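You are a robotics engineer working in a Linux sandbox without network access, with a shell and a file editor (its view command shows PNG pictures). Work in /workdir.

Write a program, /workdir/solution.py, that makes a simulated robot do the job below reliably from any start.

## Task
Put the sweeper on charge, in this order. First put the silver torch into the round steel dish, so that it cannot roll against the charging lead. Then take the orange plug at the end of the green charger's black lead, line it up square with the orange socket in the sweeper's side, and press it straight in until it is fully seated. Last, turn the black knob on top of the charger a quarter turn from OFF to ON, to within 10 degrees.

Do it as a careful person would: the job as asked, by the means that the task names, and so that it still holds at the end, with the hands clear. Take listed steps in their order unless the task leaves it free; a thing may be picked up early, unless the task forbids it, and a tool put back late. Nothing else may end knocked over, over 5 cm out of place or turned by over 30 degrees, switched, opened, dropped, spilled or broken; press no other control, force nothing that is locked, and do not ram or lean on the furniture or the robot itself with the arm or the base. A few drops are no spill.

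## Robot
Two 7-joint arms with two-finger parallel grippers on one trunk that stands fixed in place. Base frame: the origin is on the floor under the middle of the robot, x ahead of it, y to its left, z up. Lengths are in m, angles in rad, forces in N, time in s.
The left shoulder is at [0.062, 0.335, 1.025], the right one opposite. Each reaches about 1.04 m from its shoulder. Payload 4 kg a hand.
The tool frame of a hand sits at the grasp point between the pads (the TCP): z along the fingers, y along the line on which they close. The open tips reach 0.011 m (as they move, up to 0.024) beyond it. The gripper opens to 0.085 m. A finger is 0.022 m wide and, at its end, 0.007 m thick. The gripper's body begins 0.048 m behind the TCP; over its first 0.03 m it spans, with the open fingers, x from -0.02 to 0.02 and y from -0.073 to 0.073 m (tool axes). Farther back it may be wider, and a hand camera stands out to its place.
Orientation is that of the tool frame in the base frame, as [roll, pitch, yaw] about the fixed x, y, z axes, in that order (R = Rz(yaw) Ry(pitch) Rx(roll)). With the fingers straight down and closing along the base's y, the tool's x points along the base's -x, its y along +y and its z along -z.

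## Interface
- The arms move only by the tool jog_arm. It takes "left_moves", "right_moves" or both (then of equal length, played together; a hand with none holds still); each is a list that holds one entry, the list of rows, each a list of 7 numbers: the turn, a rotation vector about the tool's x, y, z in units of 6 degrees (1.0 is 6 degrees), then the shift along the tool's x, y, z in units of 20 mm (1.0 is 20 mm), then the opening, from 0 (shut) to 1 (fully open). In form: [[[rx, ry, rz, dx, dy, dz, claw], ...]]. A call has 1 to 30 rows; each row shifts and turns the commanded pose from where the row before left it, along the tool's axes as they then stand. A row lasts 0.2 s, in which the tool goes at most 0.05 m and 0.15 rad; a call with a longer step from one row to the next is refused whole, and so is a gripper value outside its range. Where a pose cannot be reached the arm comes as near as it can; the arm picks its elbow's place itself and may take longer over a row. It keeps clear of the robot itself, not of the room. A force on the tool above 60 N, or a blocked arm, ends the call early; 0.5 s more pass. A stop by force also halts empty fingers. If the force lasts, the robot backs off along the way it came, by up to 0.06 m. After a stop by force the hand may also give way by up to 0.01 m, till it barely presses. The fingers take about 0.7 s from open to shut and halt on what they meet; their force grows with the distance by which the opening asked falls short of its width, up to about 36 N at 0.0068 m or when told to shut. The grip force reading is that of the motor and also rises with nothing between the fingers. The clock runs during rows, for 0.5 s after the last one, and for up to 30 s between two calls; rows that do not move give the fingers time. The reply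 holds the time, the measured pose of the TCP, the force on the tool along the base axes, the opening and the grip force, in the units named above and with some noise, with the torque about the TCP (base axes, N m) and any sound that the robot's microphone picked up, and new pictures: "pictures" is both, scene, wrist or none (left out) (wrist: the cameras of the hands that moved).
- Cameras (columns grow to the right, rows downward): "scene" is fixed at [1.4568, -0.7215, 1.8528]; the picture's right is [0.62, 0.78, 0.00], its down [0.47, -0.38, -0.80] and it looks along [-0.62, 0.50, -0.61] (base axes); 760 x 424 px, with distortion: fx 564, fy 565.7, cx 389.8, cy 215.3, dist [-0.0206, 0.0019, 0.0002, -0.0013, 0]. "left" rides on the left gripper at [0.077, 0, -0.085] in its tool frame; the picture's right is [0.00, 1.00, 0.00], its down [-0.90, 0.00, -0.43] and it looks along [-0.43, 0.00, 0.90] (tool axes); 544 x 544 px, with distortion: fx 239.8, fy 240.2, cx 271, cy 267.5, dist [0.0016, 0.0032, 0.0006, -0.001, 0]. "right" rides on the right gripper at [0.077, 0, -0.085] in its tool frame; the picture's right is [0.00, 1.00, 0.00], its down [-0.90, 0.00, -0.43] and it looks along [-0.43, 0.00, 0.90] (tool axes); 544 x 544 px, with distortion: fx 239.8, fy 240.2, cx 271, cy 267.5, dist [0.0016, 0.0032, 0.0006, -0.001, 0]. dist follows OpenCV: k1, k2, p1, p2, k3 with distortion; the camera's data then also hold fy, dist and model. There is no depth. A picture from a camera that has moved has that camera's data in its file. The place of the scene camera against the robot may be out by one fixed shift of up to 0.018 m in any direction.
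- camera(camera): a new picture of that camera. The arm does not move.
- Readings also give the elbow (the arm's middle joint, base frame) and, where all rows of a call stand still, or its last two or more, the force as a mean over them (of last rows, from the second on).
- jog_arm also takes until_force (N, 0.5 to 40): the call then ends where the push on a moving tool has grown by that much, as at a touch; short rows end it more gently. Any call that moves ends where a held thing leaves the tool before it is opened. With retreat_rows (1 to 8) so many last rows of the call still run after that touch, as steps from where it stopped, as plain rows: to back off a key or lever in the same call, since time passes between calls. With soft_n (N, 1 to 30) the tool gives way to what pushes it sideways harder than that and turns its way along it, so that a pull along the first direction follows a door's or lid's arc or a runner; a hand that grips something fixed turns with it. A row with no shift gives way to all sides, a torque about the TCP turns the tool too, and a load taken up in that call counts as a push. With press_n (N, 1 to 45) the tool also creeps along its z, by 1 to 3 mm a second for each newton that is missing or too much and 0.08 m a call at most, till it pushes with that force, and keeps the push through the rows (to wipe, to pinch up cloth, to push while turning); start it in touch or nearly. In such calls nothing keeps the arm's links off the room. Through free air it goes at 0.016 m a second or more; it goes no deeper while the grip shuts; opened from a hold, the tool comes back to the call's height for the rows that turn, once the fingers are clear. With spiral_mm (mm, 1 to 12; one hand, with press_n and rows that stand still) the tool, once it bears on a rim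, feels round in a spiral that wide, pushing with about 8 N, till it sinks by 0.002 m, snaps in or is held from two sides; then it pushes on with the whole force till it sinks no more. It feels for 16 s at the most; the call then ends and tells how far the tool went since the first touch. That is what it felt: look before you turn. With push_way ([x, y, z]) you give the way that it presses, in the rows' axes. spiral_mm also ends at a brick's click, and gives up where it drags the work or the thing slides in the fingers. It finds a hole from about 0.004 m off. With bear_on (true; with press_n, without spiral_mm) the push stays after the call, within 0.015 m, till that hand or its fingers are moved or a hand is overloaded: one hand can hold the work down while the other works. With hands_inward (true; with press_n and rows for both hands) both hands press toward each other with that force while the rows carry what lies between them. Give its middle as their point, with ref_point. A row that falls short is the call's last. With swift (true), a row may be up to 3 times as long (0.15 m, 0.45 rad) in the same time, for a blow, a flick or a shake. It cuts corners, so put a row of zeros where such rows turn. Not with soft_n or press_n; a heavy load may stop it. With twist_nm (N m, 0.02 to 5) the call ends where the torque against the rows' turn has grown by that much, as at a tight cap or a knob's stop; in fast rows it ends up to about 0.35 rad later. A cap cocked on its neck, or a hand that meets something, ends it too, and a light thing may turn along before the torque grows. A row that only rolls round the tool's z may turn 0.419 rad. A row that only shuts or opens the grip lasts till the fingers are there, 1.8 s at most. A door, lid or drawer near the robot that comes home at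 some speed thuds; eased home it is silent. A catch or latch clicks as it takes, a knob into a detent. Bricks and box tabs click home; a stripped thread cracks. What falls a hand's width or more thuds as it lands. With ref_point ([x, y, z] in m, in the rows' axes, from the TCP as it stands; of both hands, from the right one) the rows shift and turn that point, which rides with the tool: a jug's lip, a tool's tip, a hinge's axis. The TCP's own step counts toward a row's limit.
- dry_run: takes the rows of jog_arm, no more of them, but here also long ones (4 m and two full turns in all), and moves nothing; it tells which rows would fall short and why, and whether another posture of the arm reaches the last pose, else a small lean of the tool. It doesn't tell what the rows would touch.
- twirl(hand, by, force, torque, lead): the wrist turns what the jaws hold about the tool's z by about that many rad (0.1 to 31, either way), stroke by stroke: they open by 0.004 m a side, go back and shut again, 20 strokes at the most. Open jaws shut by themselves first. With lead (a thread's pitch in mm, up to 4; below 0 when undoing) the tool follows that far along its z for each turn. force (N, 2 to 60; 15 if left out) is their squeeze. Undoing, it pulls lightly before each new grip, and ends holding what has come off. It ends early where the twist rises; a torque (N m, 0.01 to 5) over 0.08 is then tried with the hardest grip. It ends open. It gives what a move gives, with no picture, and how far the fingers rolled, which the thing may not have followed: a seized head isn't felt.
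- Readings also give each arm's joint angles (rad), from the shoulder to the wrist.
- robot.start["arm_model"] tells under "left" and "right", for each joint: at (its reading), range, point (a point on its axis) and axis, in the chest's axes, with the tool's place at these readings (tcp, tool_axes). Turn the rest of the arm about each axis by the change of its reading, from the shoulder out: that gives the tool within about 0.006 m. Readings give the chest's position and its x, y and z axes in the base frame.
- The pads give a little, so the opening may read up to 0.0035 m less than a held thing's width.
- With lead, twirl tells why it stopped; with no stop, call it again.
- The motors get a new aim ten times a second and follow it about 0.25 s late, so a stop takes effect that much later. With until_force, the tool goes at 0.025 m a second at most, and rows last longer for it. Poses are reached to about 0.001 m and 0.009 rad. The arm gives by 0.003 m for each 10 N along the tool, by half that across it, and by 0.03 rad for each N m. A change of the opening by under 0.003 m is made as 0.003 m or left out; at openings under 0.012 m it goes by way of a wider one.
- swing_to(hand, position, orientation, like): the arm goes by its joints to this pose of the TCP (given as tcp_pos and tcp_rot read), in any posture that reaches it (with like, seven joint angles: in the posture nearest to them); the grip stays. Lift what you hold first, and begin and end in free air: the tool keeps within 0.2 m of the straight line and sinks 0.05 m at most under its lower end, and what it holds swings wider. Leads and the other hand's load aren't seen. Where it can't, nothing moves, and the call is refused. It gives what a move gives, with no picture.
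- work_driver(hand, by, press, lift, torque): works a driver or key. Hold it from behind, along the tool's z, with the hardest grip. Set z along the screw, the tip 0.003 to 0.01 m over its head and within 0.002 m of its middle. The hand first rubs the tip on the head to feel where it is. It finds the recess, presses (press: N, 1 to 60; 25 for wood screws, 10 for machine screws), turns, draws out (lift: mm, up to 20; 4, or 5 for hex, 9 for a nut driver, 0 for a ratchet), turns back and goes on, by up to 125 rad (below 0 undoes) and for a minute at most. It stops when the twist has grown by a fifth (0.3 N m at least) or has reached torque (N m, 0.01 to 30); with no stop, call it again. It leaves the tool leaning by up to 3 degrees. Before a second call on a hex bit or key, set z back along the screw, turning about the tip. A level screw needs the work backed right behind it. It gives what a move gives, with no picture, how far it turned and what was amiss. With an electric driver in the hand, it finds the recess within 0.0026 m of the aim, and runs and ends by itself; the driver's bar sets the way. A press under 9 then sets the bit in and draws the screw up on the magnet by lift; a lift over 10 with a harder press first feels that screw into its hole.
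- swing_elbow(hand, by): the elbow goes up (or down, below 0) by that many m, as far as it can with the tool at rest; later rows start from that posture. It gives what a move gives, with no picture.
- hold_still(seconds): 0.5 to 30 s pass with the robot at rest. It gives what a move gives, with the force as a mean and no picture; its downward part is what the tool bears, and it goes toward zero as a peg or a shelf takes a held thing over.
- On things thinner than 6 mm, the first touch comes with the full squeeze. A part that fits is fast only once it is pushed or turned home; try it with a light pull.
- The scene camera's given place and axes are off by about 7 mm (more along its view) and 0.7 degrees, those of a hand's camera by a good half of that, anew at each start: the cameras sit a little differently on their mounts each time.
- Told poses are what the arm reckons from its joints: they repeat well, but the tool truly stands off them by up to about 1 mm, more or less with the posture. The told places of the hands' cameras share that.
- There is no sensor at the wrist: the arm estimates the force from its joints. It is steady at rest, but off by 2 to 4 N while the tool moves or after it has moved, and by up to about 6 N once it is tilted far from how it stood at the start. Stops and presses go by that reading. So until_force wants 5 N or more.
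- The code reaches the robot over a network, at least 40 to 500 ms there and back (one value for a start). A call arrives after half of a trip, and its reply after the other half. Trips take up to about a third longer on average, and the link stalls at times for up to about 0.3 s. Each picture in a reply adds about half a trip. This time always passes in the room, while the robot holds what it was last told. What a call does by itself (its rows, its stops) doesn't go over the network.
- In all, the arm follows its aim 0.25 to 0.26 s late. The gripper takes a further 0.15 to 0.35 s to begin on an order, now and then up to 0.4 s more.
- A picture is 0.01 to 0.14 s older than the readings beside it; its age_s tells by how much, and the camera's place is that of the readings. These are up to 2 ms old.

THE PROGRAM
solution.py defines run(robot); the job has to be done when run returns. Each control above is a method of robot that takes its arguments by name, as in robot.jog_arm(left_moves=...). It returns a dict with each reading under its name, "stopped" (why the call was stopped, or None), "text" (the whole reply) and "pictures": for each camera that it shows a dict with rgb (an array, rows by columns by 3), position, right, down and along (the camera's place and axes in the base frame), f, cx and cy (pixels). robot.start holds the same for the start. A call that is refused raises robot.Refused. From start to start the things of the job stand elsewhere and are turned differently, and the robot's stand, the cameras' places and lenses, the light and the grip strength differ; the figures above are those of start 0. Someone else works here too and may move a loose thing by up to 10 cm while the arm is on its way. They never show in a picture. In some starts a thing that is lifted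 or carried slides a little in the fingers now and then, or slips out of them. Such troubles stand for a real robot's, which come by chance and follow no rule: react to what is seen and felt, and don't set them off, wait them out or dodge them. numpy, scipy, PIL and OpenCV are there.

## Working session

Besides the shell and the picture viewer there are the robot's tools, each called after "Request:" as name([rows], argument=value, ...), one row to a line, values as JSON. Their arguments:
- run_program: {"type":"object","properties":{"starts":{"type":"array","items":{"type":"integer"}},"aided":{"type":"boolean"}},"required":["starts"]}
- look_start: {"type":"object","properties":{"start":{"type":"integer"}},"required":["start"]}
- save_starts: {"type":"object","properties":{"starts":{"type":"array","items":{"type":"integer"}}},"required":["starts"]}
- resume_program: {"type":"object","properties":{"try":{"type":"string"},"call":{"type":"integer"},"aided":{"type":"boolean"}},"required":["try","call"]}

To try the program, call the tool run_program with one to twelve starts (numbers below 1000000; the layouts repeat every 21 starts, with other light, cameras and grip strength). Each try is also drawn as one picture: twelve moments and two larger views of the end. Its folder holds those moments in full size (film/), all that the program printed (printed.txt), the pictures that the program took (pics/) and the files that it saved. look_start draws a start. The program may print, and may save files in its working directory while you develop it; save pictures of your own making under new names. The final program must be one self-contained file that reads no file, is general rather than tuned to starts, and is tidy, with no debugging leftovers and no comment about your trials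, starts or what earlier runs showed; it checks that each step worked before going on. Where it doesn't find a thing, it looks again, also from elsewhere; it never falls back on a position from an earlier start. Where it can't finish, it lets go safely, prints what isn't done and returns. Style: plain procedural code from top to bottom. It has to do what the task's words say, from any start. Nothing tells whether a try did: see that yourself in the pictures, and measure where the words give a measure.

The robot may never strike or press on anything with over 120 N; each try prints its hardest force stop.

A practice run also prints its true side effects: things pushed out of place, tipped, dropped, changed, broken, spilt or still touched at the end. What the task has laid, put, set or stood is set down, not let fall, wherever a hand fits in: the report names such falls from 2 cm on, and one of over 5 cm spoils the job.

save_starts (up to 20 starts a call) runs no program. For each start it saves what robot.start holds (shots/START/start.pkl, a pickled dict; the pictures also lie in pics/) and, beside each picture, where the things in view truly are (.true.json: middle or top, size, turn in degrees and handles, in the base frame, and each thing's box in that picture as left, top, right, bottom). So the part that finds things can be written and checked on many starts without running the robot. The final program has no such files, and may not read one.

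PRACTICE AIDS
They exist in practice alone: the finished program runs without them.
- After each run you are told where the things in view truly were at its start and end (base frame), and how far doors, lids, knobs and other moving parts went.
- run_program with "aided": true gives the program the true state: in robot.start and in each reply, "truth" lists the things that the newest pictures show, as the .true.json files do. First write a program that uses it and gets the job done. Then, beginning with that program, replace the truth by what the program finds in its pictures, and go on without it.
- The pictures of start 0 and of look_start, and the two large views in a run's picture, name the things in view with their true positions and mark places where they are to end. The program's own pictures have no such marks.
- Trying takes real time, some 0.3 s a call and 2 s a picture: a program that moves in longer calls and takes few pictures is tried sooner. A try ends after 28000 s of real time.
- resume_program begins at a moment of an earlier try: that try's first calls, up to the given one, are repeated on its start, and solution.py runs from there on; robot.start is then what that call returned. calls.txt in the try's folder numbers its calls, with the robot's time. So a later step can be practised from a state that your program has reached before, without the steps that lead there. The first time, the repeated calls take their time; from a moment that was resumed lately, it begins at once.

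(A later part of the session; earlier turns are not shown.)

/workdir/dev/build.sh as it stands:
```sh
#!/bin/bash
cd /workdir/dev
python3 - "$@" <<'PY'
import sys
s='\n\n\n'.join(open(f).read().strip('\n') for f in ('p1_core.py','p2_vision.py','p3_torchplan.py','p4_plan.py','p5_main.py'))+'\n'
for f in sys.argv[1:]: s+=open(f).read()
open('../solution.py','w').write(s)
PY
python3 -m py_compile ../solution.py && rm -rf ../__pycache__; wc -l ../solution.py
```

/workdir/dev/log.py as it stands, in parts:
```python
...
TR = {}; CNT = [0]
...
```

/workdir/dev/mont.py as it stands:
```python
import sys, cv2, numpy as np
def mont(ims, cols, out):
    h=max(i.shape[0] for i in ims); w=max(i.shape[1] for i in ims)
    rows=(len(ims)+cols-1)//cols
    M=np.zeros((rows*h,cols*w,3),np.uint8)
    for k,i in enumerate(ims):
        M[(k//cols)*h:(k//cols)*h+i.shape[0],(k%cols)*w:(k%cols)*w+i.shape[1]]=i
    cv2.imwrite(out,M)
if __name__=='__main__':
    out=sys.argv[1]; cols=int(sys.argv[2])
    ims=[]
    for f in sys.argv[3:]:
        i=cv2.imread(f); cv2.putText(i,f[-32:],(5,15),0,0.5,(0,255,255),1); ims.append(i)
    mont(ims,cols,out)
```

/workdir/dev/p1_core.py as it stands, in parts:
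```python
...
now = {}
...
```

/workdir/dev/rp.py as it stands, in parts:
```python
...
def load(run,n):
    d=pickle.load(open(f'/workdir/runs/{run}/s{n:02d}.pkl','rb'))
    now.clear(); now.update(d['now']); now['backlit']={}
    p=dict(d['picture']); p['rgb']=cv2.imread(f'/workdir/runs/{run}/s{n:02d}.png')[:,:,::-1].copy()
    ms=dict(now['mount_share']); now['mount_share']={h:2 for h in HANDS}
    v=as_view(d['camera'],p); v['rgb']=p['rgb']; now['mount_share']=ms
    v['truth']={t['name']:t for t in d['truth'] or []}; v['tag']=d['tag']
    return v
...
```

Request:
run_program(starts=[0,2,1,6], aided=true)

```text
start 0: the program ran to its end; ended at 181 s after 75 calls; force stops 0; side effects: none; picture: runs/011_start0/film.png
truly, at the start (base frame, m): torch middle [0.902, -0.158, 0.922], turned -56.0 degrees; steel parts dish middle [0.969, 0.003, 0.921], turned -49.0 degrees; orange charge plug middle [0.725, 0.074, 0.918], turned -45.0 degrees; orange charge socket middle [0.603, 0.37, 0.859], turned -45.0 degrees; charger switch middle [0.466, -0.247, 1.01], turned to 0.0 degrees (shut 0.0, open 90.0); sweeper key middle [0.629, 0.474, 1.165], turned -45.0 degrees; blue horn button middle [0.666, 0.444, 1.155], slid to -0.0 (shut 0.0, open 0.004)
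truly, at the end (base frame, m): torch middle [0.946, 0.005, 0.952], turned -11.0 degrees; steel parts dish middle [0.969, 0.003, 0.921], turned -49.0 degrees; orange charge plug middle [0.594, 0.361, 0.891], turned 133.0 degrees; orange charge socket middle [0.603, 0.37, 0.859], turned -45.0 degrees; charger switch middle [0.467, -0.247, 1.01], turned to 89.8 degrees (shut 0.0, open 90.0); charger cord middle [0.639, 0.091, 0.931]; sweeper key middle [0.629, 0.474, 1.165], turned -45.0 degrees; blue horn button middle [0.666, 0.444, 1.155], slid to -0.0 (shut 0.0, open 0.004)
truly, parts that move: charger switch turns from 0 (shut) to 90 (open) degrees: 0 at the start, 0 to 89.8 on the way, 89.8 at the end; blue horn button slides from 0 (shut) to 4 (open) mm: -0 at the start, -0 to -0 on the way, -0 at the end; red parking brake lever turns from 0 (shut) to 100 (open) degrees: -0 at the start, -0 to -0 on the way, -0 at the end; left drive lever turns from 0 (shut) to 12 (open) degrees: 0.1 at the start, 0.1 to 0.1 on the way, 0.1 at the end; outlet flap turns from 0 (shut) to 85 (open) degrees: -0 at the start, -0 to -0 on the way, -0 at the end
 [0.7138 0.0649 0.9297]
 105.1 snap 9 left plug_in
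       held [ 0.0026 -0.0006  0.0182] lean 39.8 y -0.009 tilt 92.3 ('true tilt', 91, 'err', array([-0.7,  0.6, -0.9]))
 110.1 snap 10 left plug_in
       held [ 0.0035 -0.0011  0.0184] lean 40.4 y -0.004 tilt 60.7 ('true tilt', 60, 'err', array([-0.3, -0.7, -0.5]))
 115.2 snap 11 left plug_in
       held [ 0.0034 -0.0006  0.0173] lean 38.6 y 0.009 tilt 3.8 ('true tilt', 1, 'err', array([ 0.2, -1.1,  0.6]))
 119.8 snap 12 left line_up
       held [ 0.0043 -0.0012  0.0177] lean 43.6 y 0.007 tilt 5.0 ('true tilt', 5, 'err', array([ 0.3, -0.5, -0.9]))
       socket [0.5948 0.359  0.8723] 0.95 err [ 1.  -1.8  1.3]
 121.1 snap 13 left line_up
       held [ 0.0038 -0.0007  0.0178] lean 43.1 y 0.007 tilt 0.2 ('true tilt', 1, 'err', array([ 0.4, -0.9,  0.2]))
       socket [0.5949 0.3594 0.8722] 0.96 err [ 1.1 -1.5  1.2]
 122.4 snap 14 left line_up
       held [ 0.0038 -0.0007  0.0183] lean 44.0 y 0.007 tilt 0.5 ('true tilt', 1, 'err', array([ 1. , -0.5, -0.7]))
       socket [0.5949 0.3596 0.8721] 0.93 err [ 1.1 -1.2  1.1]
 127.1   jog left 14 {'until_force': 5} [0.5862 0.3522 0.9233] F [ 0.  -3.4 -2.4] w 0.0368 None []
 127.1 enter_socket True nose [-0.8 -0.2 -9.2] [ 0.  -3.4 -2.4]
 131.6   jog left 22 {'until_force': 20} [0.5868 0.3532 0.9061] F [-2.  -1.3 -1.2] w 0.0368 stopped in row 19 (left hand): the force on the tool changed by as much as was asked; the commanded pose now l ['heard: snap']
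 131.6 press_home None nose [  0.1   0.7 -26.4] [-2.  -1.3 -1.2]
 131.6 snap 15 left plug_in
 135.2 snap 16 left plug_in
 135.2 DONE plug_in 
 135.2 plan {'hand': 'right', 'q': array([ 0.172,  0.251, -0.026,  1.444,  0.006,  1.447,  2.164]), 'ease': np.float64(0.63), 'score': np.float64(0.608), 'flip': np.float64(0.0)}
 153.5 snap 17 right switch_on
       see charger right 0.83 [ 0.467  -0.2476  1.    ] -45 err [  1.   -0.6 -10. ]
       pointer -0.3 [ 0.4667 -0.2474  1.    ] -44.98882600762987 {'centre': [0.466, -0.247, 1.01], 'now': 0.0, '_n': 17}
 160.1   jog right 13 {'until_force': 9} [ 0.4677 -0.2469  1.0324] F [-0.6  0.  -0.2] w 0.0301 None []
 168.5   jog right 24 {'twist_nm': 1.0} [ 0.4659 -0.2478  1.0327] F [-4.8 -2.3  2.8] w 0.0099 None ['heard: click']
 173.9 snap 18 right switch_on
       see charger right 0.85 [ 0.4645 -0.2469  1.    ] -45 err [ -2.5   0.1 -10. ]
       pointer 90.0 [ 0.4655 -0.2464  1.    ] -45.18186175577312 {'centre': [0.467, -0.247, 1.01], 'now': 89.8, '_n': 18}
 173.9 DONE switch_on

start 2: the program ran to its end; ended at 155 s after 72 calls; force stops 0; side effects: none; picture: runs/011_start2/film.png
truly, at the start (base frame, m): torch middle [0.675, 0.497, 0.922], turned 26.0 degrees; steel parts dish middle [0.662, 0.655, 0.921], turned -102.0 degrees; orange charge plug middle [0.36, 0.565, 0.918], turned 0.0 degrees; orange charge socket middle [0.065, 0.688, 0.859], turned 0.0 degrees; charger switch middle [0.404, 0.155, 1.01], turned to 0.0 degrees (shut 0.0, open 90.0); charger cord middle [0.398, 0.39, 0.905]
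truly, at the end (base frame, m): torch middle [0.643, 0.641, 0.952], turned 30.0 degrees; steel parts dish middle [0.662, 0.655, 0.921], turned -102.0 degrees; orange charge plug middle [0.068, 0.669, 0.896], turned -128.0 degrees; orange charge socket middle [0.065, 0.688, 0.859], turned 0.0 degrees; charger switch middle [0.405, 0.156, 1.01], turned to 89.9 degrees (shut 0.0, open 90.0); charger cord middle [0.244, 0.527, 0.967]
truly, parts that move: charger switch turns from 0 (shut) to 90 (open) degrees: 0 at the start, 0 to 89.9 on the way, 89.9 at the end; blue horn button slides from 0 (shut) to 4 (open) mm: -0 at the start, -0 to -0 on the way, -0 at the end; left drive lever turns from 0 (shut) to 12 (open) degrees: 0.1 at the start, 0.1 to 0.1 on the way, 0.1 at the end
0.3] w 0.06 None []
  72.0 took plug 0.0368 [0.3608 0.549  0.9287]
  73.5 snap 9 left plug_in
       held [0.0033 0.0006 0.0177] lean 39.4 y 0.002 tilt 92.5 ('true tilt', 90, 'err', array([-0.2, -1.2, -1.3]))
  78.0 snap 10 left plug_in
       held [0.0042 0.0016 0.0183] lean 33.6 y -0.016 tilt 58.8 ('true tilt', 55, 'err', array([-0.5, -2.3, -0.5]))
  82.5 snap 11 left plug_in
       held [0.0051 0.0004 0.0184] lean 36.0 y -0.023 tilt 6.1 ('true tilt', 4, 'err', array([-0.2, -1.2, -0.3]))
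  87.3 snap 12 left line_up
       held [0.0056 0.0004 0.018 ] lean 37.4 y -0.020 tilt 1.5 ('true tilt', 2, 'err', array([-0.1, -1.1, -0.2]))
       socket [0.065  0.6732 0.8716] 0.96 err [-0.  -1.8  0.6]
  88.9 snap 13 left line_up
       held [0.0054 0.0006 0.0184] lean 37.3 y -0.020 tilt 0.2 ('true tilt', 1, 'err', array([-0.1, -1.2, -0.2]))
       socket [0.0649 0.6732 0.8715] 0.96 err [-0.1 -1.8  0.5]
  90.4 snap 14 left line_up
       held [0.0051 0.0005 0.0182] lean 36.8 y -0.021 tilt 0.7 ('true tilt', 1, 'err', array([ 0.1, -1.1, -0. ]))
       socket [0.065  0.6732 0.8716] 0.93 err [-0.  -1.8  0.6]
  96.4   jog left 14 {'until_force': 5} [0.0743 0.6678 0.9215] F [-1.8  0.1  0.1] w 0.0368 None []
  96.4 enter_socket True nose [ -0.3   0.4 -10.2] [-1.8  0.1  0.1]
 100.3   jog left 21 {'until_force': 20} [0.0746 0.6675 0.9064] F [0.1 0.1 1. ] w 0.0368 stopped in row 16 (left hand): the force on the tool changed by as much as was asked; the commanded pose now l ['heard: snap']
 100.3 press_home None nose [  0.1   0.7 -25.2] [0.1 0.1 1. ]
 100.3 snap 15 left plug_in
 104.4 snap 16 left plug_in
 104.4 DONE plug_in 
 104.4 plan {'hand': 'right', 'q': array([ 0.904,  0.752, -0.157,  0.631,  0.109,  1.763,  2.145]), 'ease': np.float64(0.775), 'score': np.float64(0.677), 'flip': np.float64(0.0)}
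 124.2 snap 17 right switch_on
       see charger right 0.84 [0.404  0.1567 1.    ] 0 err [ -0.    1.7 -10. ]
       pointer -1.5 [0.4044 0.1559 1.    ] 0.20517883171854598 {'centre': [0.404, 0.155, 1.01], 'now': 0.0, '_n': 17}
 131.0   jog right 13 {'until_force': 9} [0.4051 0.1559 1.0334] F [-0.1 -0.8  2.3] w 0.03 None []
 139.7   jog right 24 {'twist_nm': 1.0} [0.4045 0.1546 1.0331] F [-2.  -4.4  1.6] w 0.01 None ['heard: click']
 145.7 snap 18 right switch_on
       see charger right 0.89 [0.4056 0.1558 1.    ] 0 err [  0.6  -0.2 -10. ]
       pointer 90.3 [0.4061 0.1561 1.    ] 0.28968106152603446 {'centre': [0.405, 0.156, 1.01], 'now': 89.9, '_n': 18}
 145.7 DONE switch_on

start 1: the program ran to its end; ended at 170 s after 72 calls; force stops 0; side effects: none; picture: runs/011_start1/film.png
truly, at the start (base frame, m): torch middle [0.863, -0.105, 0.922], turned -62.0 degrees; steel parts dish middle [0.959, 0.055, 0.921], turned 44.0 degrees; orange charge plug middle [0.689, 0.18, 0.918], turned -45.0 degrees; orange charge socket middle [0.568, 0.476, 0.859], turned -45.0 degrees; charger switch middle [0.431, -0.141, 1.01], turned to 0.0 degrees (shut 0.0, open 90.0); measuring jug middle [0.594, -0.269, 0.972], turned 55.0 degrees
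truly, at the end (base frame, m): torch middle [0.93, 0.059, 0.952], turned -11.0 degrees; steel parts dish middle [0.959, 0.055, 0.921], turned 44.0 degrees; orange charge plug middle [0.559, 0.467, 0.891], turned 133.0 degrees; orange charge socket middle [0.568, 0.476, 0.859], turned -45.0 degrees; charger switch middle [0.432, -0.141, 1.01], turned to 89.8 degrees (shut 0.0, open 90.0); measuring jug middle [0.594, -0.269, 0.972], turned 55.0 degrees; charger cord middle [0.604, 0.197, 0.931]
truly, parts that move: charger switch turns from 0 (shut) to 90 (open) degrees: 0 at the start, 0 to 89.8 on the way, 89.8 at the end; red parking brake lever turns from 0 (shut) to 100 (open) degrees: -0 at the start, -0 to -0 on the way, -0 at the end; left drive lever turns from 0 (shut) to 12 (open) degrees: 0.1 at the start, 0.1 to 0.1 on the way, 0.1 at the end; outlet flap turns from 0 (shut) to 85 (open) degrees: -0 at the start, -0 to -0 on the way, -0 at the end
0.0367 [0.679  0.1701 0.9296]
  83.9 snap 9 left plug_in
       held [0.0015 0.0003 0.0188] lean 39.7 y -0.004 tilt 92.3 ('true tilt', 90, 'err', array([-0.3, -1.1, -1.7]))
  89.6 snap 10 left plug_in
       held [ 0.0014 -0.0006  0.0178] lean 40.1 y 0.005 tilt 61.1 ('true tilt', 60, 'err', array([-0.4, -1.2, -1.2]))
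  95.1 snap 11 left plug_in
       held [ 0.0032 -0.0007  0.0164] lean 39.1 y 0.014 tilt 2.8 ('true tilt', 1, 'err', array([-0.9, -1.9,  0.2]))
 100.2 snap 12 left line_up
       held [ 0.0034 -0.0007  0.0179] lean 41.4 y 0.007 tilt 2.0 ('true tilt', 2, 'err', array([ 0.1, -0.4, -0.4]))
       socket [0.5584 0.4653 0.8725] 0.95 err [-0.4 -1.5  1.5]
 102.0 snap 13 left line_up
       held [ 0.0034 -0.0006  0.0177] lean 40.9 y 0.010 tilt 0.2 ('true tilt', 1, 'err', array([-0.7, -1.3, -0.8]))
       socket [0.5586 0.4654 0.8722] 0.96 err [-0.2 -1.5  1.2]
 103.8 snap 14 left line_up
       held [ 0.0025 -0.0008  0.018 ] lean 40.4 y 0.008 tilt 0.7 ('true tilt', 1, 'err', array([-0.6, -0.3, -0.4]))
       socket [0.5586 0.4654 0.8721] 0.93 err [-0.2 -1.4  1.1]
 110.2   jog left 14 {'until_force': 5} [0.5493 0.4575 0.9209] F [-4.1  0.7 -3.2] w 0.0367 None []
 110.2 enter_socket True nose [-0.1  0.2 -9.7] [-4.1  0.7 -3.2]
 114.6   jog left 21 {'until_force': 20} [0.5497 0.4581 0.905 ] F [-3.2  0.6 -1.7] w 0.0367 stopped in row 18 (left hand): the force on the tool changed by as much as was asked; the commanded pose now l ['heard: snap']
 114.6 press_home None nose [  0.3   0.6 -25.6] [-3.2  0.6 -1.7]
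 114.6 snap 15 left plug_in
 118.9 snap 16 left plug_in
 118.9 DONE plug_in 
 118.9 plan {'hand': 'right', 'q': array([ 0.474,  0.251,  0.001,  1.443, -0.   ,  1.447,  1.886]), 'ease': np.float64(0.645), 'score': np.float64(0.618), 'flip': np.float64(0.0)}
 137.8 snap 17 right switch_on
       see charger right 0.87 [ 0.431  -0.1417  1.    ] -45 err [ -0.   -0.7 -10. ]
       pointer 0.4 [ 0.4308 -0.1416  1.    ] -45.230122740845715 {'centre': [0.431, -0.141, 1.01], 'now': 0.0, '_n': 17}
 145.1   jog right 13 {'until_force': 9} [ 0.4307 -0.1416  1.0334] F [ 0.3 -1.2  1. ] w 0.0299 None []
 154.1   jog right 24 {'twist_nm': 1.0} [ 0.4323 -0.1412  1.0332] F [4.3 3.1 0.6] w 0.0101 None ['heard: click']
 160.1 snap 18 right switch_on
       see charger right 0.91 [ 0.4328 -0.14    1.    ] -45 err [  0.8   1.  -10. ]
       pointer 90.2 [ 0.4335 -0.1398  1.    ] -45.10969156531025 {'centre': [0.432, -0.141, 1.01], 'now': 89.8, '_n': 18}
 160.1 DONE switch_on

start 6: the program crashed; ended at 124 s after 60 calls; force stops 2, the hardest at 76 N; side effects: charge cord is still touched; picture: runs/011_start6/film.png
truly, at the start (base frame, m): torch middle [0.763, 0.566, 0.922], turned 172.0 degrees; steel parts dish middle [0.631, 0.727, 0.921], turned -166.0 degrees; orange charge plug middle [0.41, 0.615, 0.918], turned 0.0 degrees; orange charge socket middle [0.115, 0.738, 0.859], turned 0.0 degrees; charger switch middle [0.454, 0.205, 1.01], turned to 0.0 degrees (shut 0.0, open 90.0); charger cord middle [0.448, 0.44, 0.905]
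truly, at the end (base frame, m): torch middle [0.643, 0.745, 0.952], turned -131.0 degrees; steel parts dish middle [0.631, 0.727, 0.921], turned -166.0 degrees; orange charge plug middle [0.124, 0.714, 0.903], turned -123.0 degrees; orange charge socket middle [0.115, 0.738, 0.859], turned 0.0 degrees; charger switch middle [0.454, 0.205, 1.01], turned to 0.0 degrees (shut 0.0, open 90.0); charger cord middle [0.305, 0.494, 1.046]; spare blue fuse middle [0.503, 0.751, 0.902], turned 20.0 degrees; blue horn button middle [0.107, 0.835, 1.155], slid to -0.0 (shut 0.0, open 0.004); measuring jug middle [0.66, 0.23, 0.972], turned 100.0 degrees
truly, parts that move: charger switch turns from 0 (shut) to 90 (open) degrees: 0 at the start, 0 to 0 on the way, 0 at the end; blue horn button slides from 0 (shut) to 4 (open) mm: -0 at the start, -0 to -0 on the way, -0 at the end; red parking brake lever turns from 0 (shut) to 100 (open) degrees: -0 at the start, -0 to -0 on the way, -0 at the end; left drive lever turns from 0 (shut) to 12 (open) degrees: 0.1 at the start, 0.1 to 0.1 on the way, 0.1 at the end; outlet flap turns from 0 (shut) to 85 (open) degrees: -0 at the start, -0 to -0 on the way, -0 at the end
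 0.017 ] lean 44.1 y -0.004 tilt 4.8 ('true tilt', 6, 'err', array([0.3, 0.2, 0.5]))
       socket [0.1155 0.7248 0.8724] 0.96 err [ 0.5 -0.2  1.4]
  96.1 snap 13 left line_up
       held [ 0.0043 -0.0001  0.0174] lean 43.9 y -0.005 tilt 0.1 ('true tilt', 2, 'err', array([0.4, 0.1, 0.6]))
       socket [0.1155 0.7249 0.8724] 0.96 err [ 0.5 -0.1  1.4]
  97.7 snap 14 left line_up
       held [ 0.0048 -0.      0.0173] lean 43.9 y -0.005 tilt 0.2 ('true tilt', 2, 'err', array([0.4, 0.7, 0.6]))
       socket [0.1155 0.7249 0.8723] 0.96 err [ 0.5 -0.1  1.3]
 105.6   jog left 14 {'until_force': 5} [0.1227 0.7184 0.9237] F [ 2.1  0.5 -1.7] w 0.037 None []
 105.6 enter_socket True nose [ 0.9 -0.6 -9.1] [ 2.1  0.5 -1.7]
 109.9   jog left 22 {'until_force': 20} [0.1215 0.719  0.9072] F [1.  1.8 0.7] w 0.037 stopped in row 18 (left hand): the force on the tool changed by as much as was asked; the commanded pose now l ['heard: snap']
 109.9 press_home None nose [ -0.   -0.1 -25.7] [1.  1.8 0.7]
 109.9 snap 15 left plug_in
 113.9 snap 16 left plug_in
 113.9 DONE plug_in 
 113.9 plan {'hand': 'left', 'q': array([ 0.303,  0.302,  0.009,  1.373, -0.003,  1.466, -0.302]), 'ease': np.float64(0.721), 'score': np.float64(0.677), 'flip': np.float64(3.142)}
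 120.4 switch_on TROUBLE the left arm did not get there (stopped (left hand): the force on the tool passed its limit at 76 N (the readings are from after the stop); the commanded pose is now the measured one)
Not done: the left arm did not get there (stopped (left hand): the force on the tool passed its limit at 76 N (the readings are from after the stop); the commanded pose is now the measured one).
Traceback (most recent call last):
  File "solution.py", line 1512, in run
    _run(robot)
    ~~~~^^^^^^^
  File "solution.py", line 1436, in run
    park(hand)
    ~~~~^^^^^^
  File "solution.py", line 407, in park
    travel(hand, now["home"][hand])
    ~~~~~~^^^^^^^^^^^^^^^^^^^^^^^^^
  File "solution.py", line 401, in travel
    raise Trouble("the %s arm did not get there (%s)" % (hand, now["state"]["stopped"]))
<run_path>.Trouble: the left arm did not get there (stopped (left hand): the force on the tool passed its limit at 68 N (the readings are from after the stop); the commanded pose is now the measured one)
```

```bash
cd /workdir; grep "plan {" runs/011_start{0,1,2,6}/printed.txt | cut -c1-400; ls runs/011_start6/film runs/011_start2/film; python3 dev/mont.py /tmp/o.png 3 runs/011_start6/film/{07,08,09,10,11}* runs/011_start2/film/{07,08,09,11}*
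```

```text
runs/011_start0/printed.txt:  10.4 plan {'hand': 'left', 'q': array([ 0.281,  0.976,  0.058,  0.841, -1.02 ,  0.759,  1.29 ]), 'ease': np.float64(0.267), 'score': np.float64(-0.461), 'grip': array([-0.05 ,  0.925,  0.01 ,  1.   ]), 'skew': np.float64(0.0), 'roll': np.float64(0.0), 'lay_roll': np.float64(0.0), 'into_dish': True}
runs/011_start0/printed.txt:  65.5 plan {'hand': 'left', 'q': array([ 0.772,  0.93 , -0.014,  0.691, -2.397, -1.527,  1.545]), 'ease': np.float64(0.691), 'score': np.float64(1.072), 'lean': np.float64(0.733), 'heading': np.float64(0.791), 'way': array([-0.5  , -0.5  ,  0.707])}
runs/011_start0/printed.txt: 135.2 plan {'hand': 'right', 'q': array([ 0.172,  0.251, -0.026,  1.444,  0.006,  1.447,  2.164]), 'ease': np.float64(0.63), 'score': np.float64(0.608), 'flip': np.float64(0.0)}
runs/011_start1/printed.txt:   8.2 plan {'hand': 'left', 'q': array([ 0.144,  0.909, -0.003,  0.984, -1.066,  0.875,  1.511]), 'ease': np.float64(0.14), 'score': np.float64(-0.572), 'grip': array([-0.05 ,  0.925,  0.01 ,  1.   ]), 'skew': np.float64(0.0), 'roll': np.float64(0.0), 'lay_roll': np.float64(0.0), 'into_dish': True}
runs/011_start1/printed.txt:  53.4 plan {'hand': 'left', 'q': array([ 0.698,  0.642,  0.018,  1.255, -2.379, -1.257,  1.427]), 'ease': np.float64(0.665), 'score': np.float64(1.086), 'lean': np.float64(0.733), 'heading': np.float64(0.788), 'way': array([-0.501, -0.499,  0.707])}
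runs/011_start1/printed.txt: 118.9 plan {'hand': 'right', 'q': array([ 0.474,  0.251,  0.001,  1.443, -0.   ,  1.447,  1.886]), 'ease': np.float64(0.645), 'score': np.float64(0.618), 'flip': np.float64(0.0)}
runs/011_start2/printed.txt:  10.2 plan {'hand': 'left', 'q': array([-0.274,  0.512, -0.101,  1.202,  0.152,  1.123, -0.324]), 'ease': np.float64(0.738), 'score': np.float64(0.563), 'grip': array([0.006, 0.262, 0.01 , 1.   ]), 'skew': np.float64(0.0), 'roll': np.float64(0.0), 'lay_roll': np.float64(0.0), 'into_dish': True}
runs/011_start2/printed.txt:  50.7 plan {'hand': 'left', 'q': array([ 0.232,  0.11 ,  0.081,  2.077,  0.773,  1.215, -2.105]), 'ease': np.float64(0.552), 'score': np.float64(0.352), 'lean': np.float64(0.733), 'heading': np.float64(2.532), 'way': array([-0.348,  0.662, -0.664])}
runs/011_start2/printed.txt: 104.4 plan {'hand': 'right', 'q': array([ 0.904,  0.752, -0.157,  0.631,  0.109,  1.763,  2.145]), 'ease': np.float64(0.775), 'score': np.float64(0.677), 'flip': np.float64(0.0)}
runs/011_start6/printed.txt:  10.7 plan {'hand': 'left', 'q': array([-0.453,  0.683,  0.038,  0.966, -0.309,  1.119,  0.677]), 'ease': np.float64(0.748), 'score': np.float64(0.411), 'grip': array([ 0.006, -0.524,  0.01 , -1.   ]), 'skew': np.float64(0.0), 'roll': np.float64(0.0), 'lay_roll': np.float64(0.0), 'into_dish': True}
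runs/011_start6/printed.txt:  54.4 plan {'hand': 'left', 'q': array([ 0.023,  0.212,  0.044,  1.949,  0.821,  1.131, -1.977]), 'ease': np.float64(0.676), 'score': np.float64(0.391), 'lean': np.float64(0.733), 'heading': np.float64(2.364), 'way': array([-0.285,  0.677, -0.678])}
runs/011_start6/printed.txt: 113.9 plan {'hand': 'left', 'q': array([ 0.303,  0.302,  0.009,  1.373, -0.003,  1.466, -0.302]), 'ease': np.float64(0.721), 'score': np.float64(0.677), 'flip': np.float64(3.142)}
runs/011_start2/film:
00_0s.png
01_20s.png
02_32s.png
03_43s.png
04_57s.png
05_68s.png
06_82s.png
07_93s.png
08_110s.png
09_127s.png
10_142s.png
11_155s.png

runs/011_start6/film:
00_0s.png
01_20s.png
02_26s.png
03_39s.png
04_49s.png
05_55s.png
06_69s.png
07_75s.png
08_95s.png
09_106s.png
10_112s.png
11_124s.png
```

View /tmp/o.png

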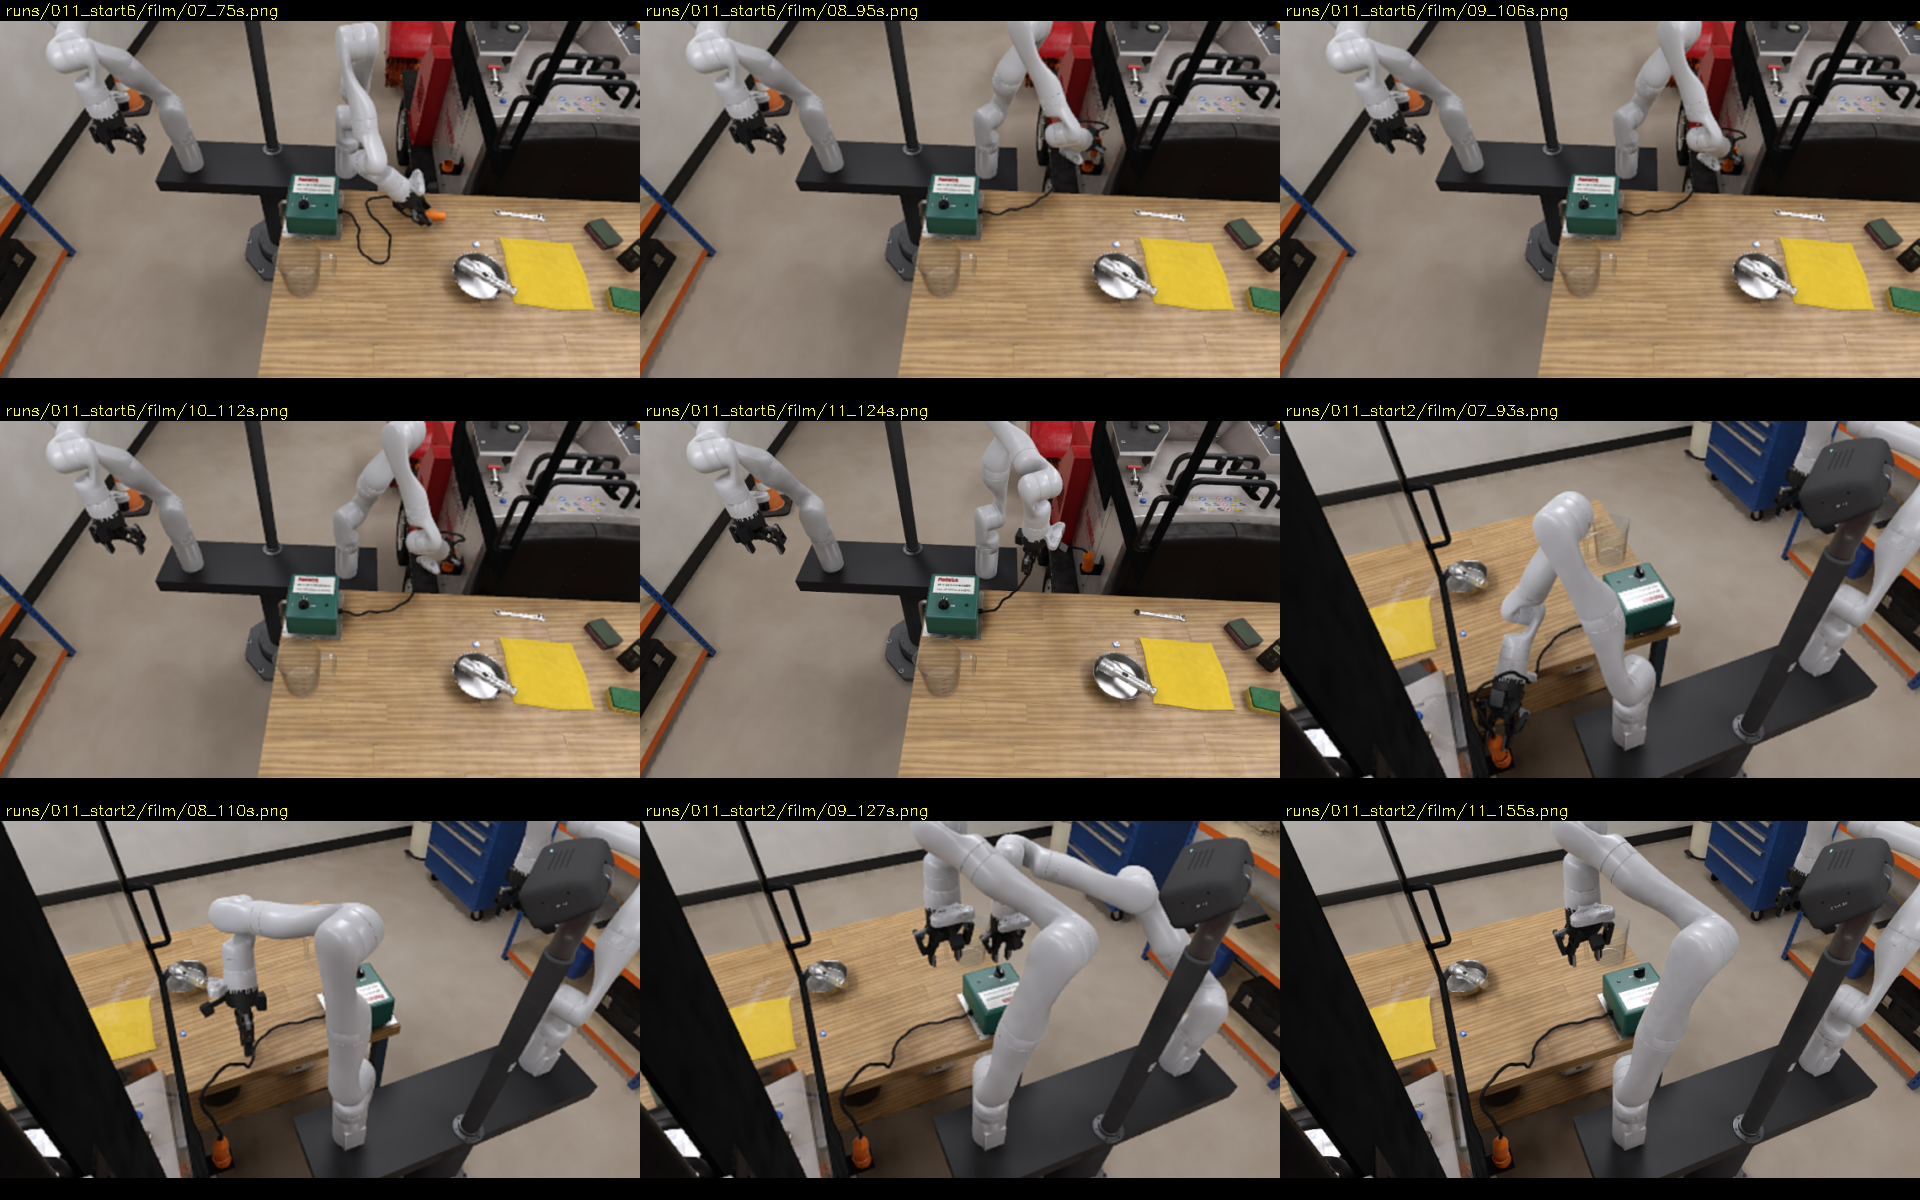

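```bash
cd /workdir; cat > dev/resume.sh <<'EOF'
#!/bin/bash
# usage: resume.sh RUN SNAP 'python statements'  -> builds a dev solution that starts from that snap's state, prints the call number
cd /workdir/dev
python3 - "$1" "$2" "$3" <<'PY'
import sys,base64,pickle,re
run,n,code=sys.argv[1],int(sys.argv[2]),sys.argv[3]
d=pickle.load(open(f'/workdir/runs/{run}/s{n:02d}.pkl','rb'))
b=base64.b64encode(pickle.dumps(d['now'])).decode()
body='\n'.join('        '+l for l in code.split('\n'))
open('/tmp/res.py','w').write(f'''
import base64
def run(robot):
    TR.clear(); CNT[0] = {n}
    now.clear(); now.update(pickle.loads(base64.b64decode("{b}"))); now.update(robot=robot, backlit={{}})
    now["state"] = robot.hold_still(seconds=0.5)
    try:
{body}
    except Trouble as e: print('TROUBLE', e)
''')
calls=[l for l in open(f'/workdir/runs/{run}/calls.txt') if 'camera' in l]
print(len(calls),'camera calls; first snap here:',min(int(f[1:3]) for f in __import__('os').listdir(f'/workdir/runs/{run}') if re.match(r's\d\d.pkl',f)))
print(calls[n-1] if n<=len(calls) else calls)
PY
./build.sh log.py /tmp/res.py
EOF
chmod +x dev/resume.sh; head -5 runs/011_start2/calls.txt; dev/resume.sh 011_start2 6 'now["force_way"]=1
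plug_in(); snap("scene"); park("left"); snap("scene")'
```

```text
1 7.8 s swing_to
2 10.2 s swing_to
3 10.4 s camera
4 20.3 s swing_to
5 20.5 s camera
18 camera calls; first snap here: 1
23 50.9 s camera

1522 ../solution.py
```

Request:
resume_program(try="011_start2", call=23, aided=true)

```text
start 2: the program ran to its end; ended at 128 s after 37 calls; force stops 0; side effects: none; picture: runs/012_start2/film.png
truly, at the start (base frame, m): torch middle [0.675, 0.497, 0.922], turned 26.0 degrees; steel parts dish middle [0.662, 0.655, 0.921], turned -102.0 degrees; orange charge plug middle [0.36, 0.565, 0.918], turned 0.0 degrees; orange charge socket middle [0.065, 0.688, 0.859], turned 0.0 degrees; charger switch middle [0.404, 0.155, 1.01], turned to 0.0 degrees (shut 0.0, open 90.0); charger cord middle [0.398, 0.39, 0.905]
truly, at the end (base frame, m): torch middle [0.643, 0.641, 0.952], turned 30.0 degrees; steel parts dish middle [0.662, 0.655, 0.921], turned -102.0 degrees; orange charge plug middle [0.065, 0.675, 0.891], turned -140.0 degrees; orange charge socket middle [0.065, 0.688, 0.859], turned 0.0 degrees; charger switch middle [0.404, 0.155, 1.01], turned to 0.0 degrees (shut 0.0, open 90.0); charger cord middle [0.286, 0.528, 0.938]
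truly, parts that move: charger switch turns from 0 (shut) to 90 (open) degrees: 0 at the start, 0 to 0 on the way, 0 at the end; blue horn button slides from 0 (shut) to 4 (open) mm: -0 at the start, -0 to -0 on the way, -0 at the end; left drive lever turns from 0 (shut) to 12 (open) degrees: 0.1 at the start, 0.1 to 0.1 on the way, 0.1 at the end
  52.2 plan {'hand': 'left', 'q': array([ 0.015,  0.192, -0.277,  2.111, -2.26 , -1.31 ,  0.821]), 'ease': np.float64(0.163), 'score': np.float64(3.669), 'lean': np.float64(0.838), 'heading': np.float64(2.358), 'way': array([ 0.283, -0.677,  0.679])}
  65.4 snap 7 left take
       see plug left 0.95 [0.3605 0.5639 0.918 ] 90 err [ 0.5 -1.1  0. ] yaw 0.3 tilt 90
  69.4 snap 8 left take
       see plug left 1.00 [0.3604 0.5635 0.9181] 90 err [ 0.4 -1.5  0.1] yaw 0.4 tilt 90
  73.8   jog left 11 {'until_force': 9} [0.3602 0.5478 0.9288] F [-1.1 -0.6 -0.2] w 0.06 None []
  77.4 took plug 0.0368 [0.3606 0.5475 0.929 ]
  79.0 snap 9 left plug_in
       held [0.0025 0.0006 0.0197] lean 47.5 y 0.011 tilt 90.2 ('true tilt', 90, 'err', array([-0.2, -1.1, -0.3]))
  85.0 snap 10 left plug_in
       held [ 0.0029 -0.0009  0.0193] lean 49.0 y 0.013 tilt 72.4 ('true tilt', 72, 'err', array([-0.3, -1. , -0.7]))
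  91.1 snap 11 left plug_in
       held [0.0038 0.0008 0.0202] lean 49.8 y 0.018 tilt 1.9 ('true tilt', 2, 'err', array([-0.7, -0.9, -0.7]))
  96.0 snap 12 left line_up
       held [0.0042 0.0004 0.02  ] lean 49.7 y 0.017 tilt 0.2 ('true tilt', 0, 'err', array([-0.4, -1.2, -1.4]))
       socket [0.0659 0.6728 0.8718] 0.96 err [ 0.9 -2.2  0.8]
  97.5 snap 13 left line_up
       held [0.004  0.0004 0.02  ] lean 49.9 y 0.017 tilt 0.2 ('true tilt', 0, 'err', array([ 0. , -1.3, -0.9]))
       socket [0.0659 0.6729 0.8718] 0.95 err [ 0.9 -2.1  0.8]
  99.0 snap 14 left line_up
       held [0.0042 0.0003 0.0198] lean 49.5 y 0.015 tilt 0.2 ('true tilt', 0, 'err', array([ 0.1, -1.3, -1.2]))
       socket [0.0659 0.6728 0.8718] 0.94 err [ 0.9 -2.2  0.8]
 104.1   jog left 14 {'until_force': 5} [0.0737 0.6665 0.925 ] F [-0.2 -0.9 -2.3] w 0.0364 None []
 104.1 enter_socket True nose [ 1.   0.2 -9.6] [-0.2 -0.9 -2.3]
 108.1   jog left 21 {'until_force': 20} [0.0725 0.6667 0.9084] F [-3.6 -0.3  0.7] w 0.0364 stopped in row 17 (left hand): the force on the tool changed by as much as was asked; the commanded pose now l ['heard: snap']
 108.1 press_home None nose [ -0.1  -0.  -26.2] [-3.6 -0.3  0.7]
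 108.1 snap 15 left plug_in
 113.2 snap 16 left plug_in
 113.2 DONE plug_in 
 113.2 snap 17 scene run
 127.9 snap 18 scene run
```

```bash
cd /workdir; ls runs/012_start2/film; python3 dev/mont.py /tmp/o.png 3 runs/012_start2/film/{04,05,06,07,08,09}* runs/012_start2/s1{4,5,6}.png
```

```text
00_0s.png
01_20s.png
02_32s.png
03_43s.png
04_58s.png
05_71s.png
06_76s.png
07_91s.png
08_104s.png
09_114s.png
10_128s.png
11_128s.png
```

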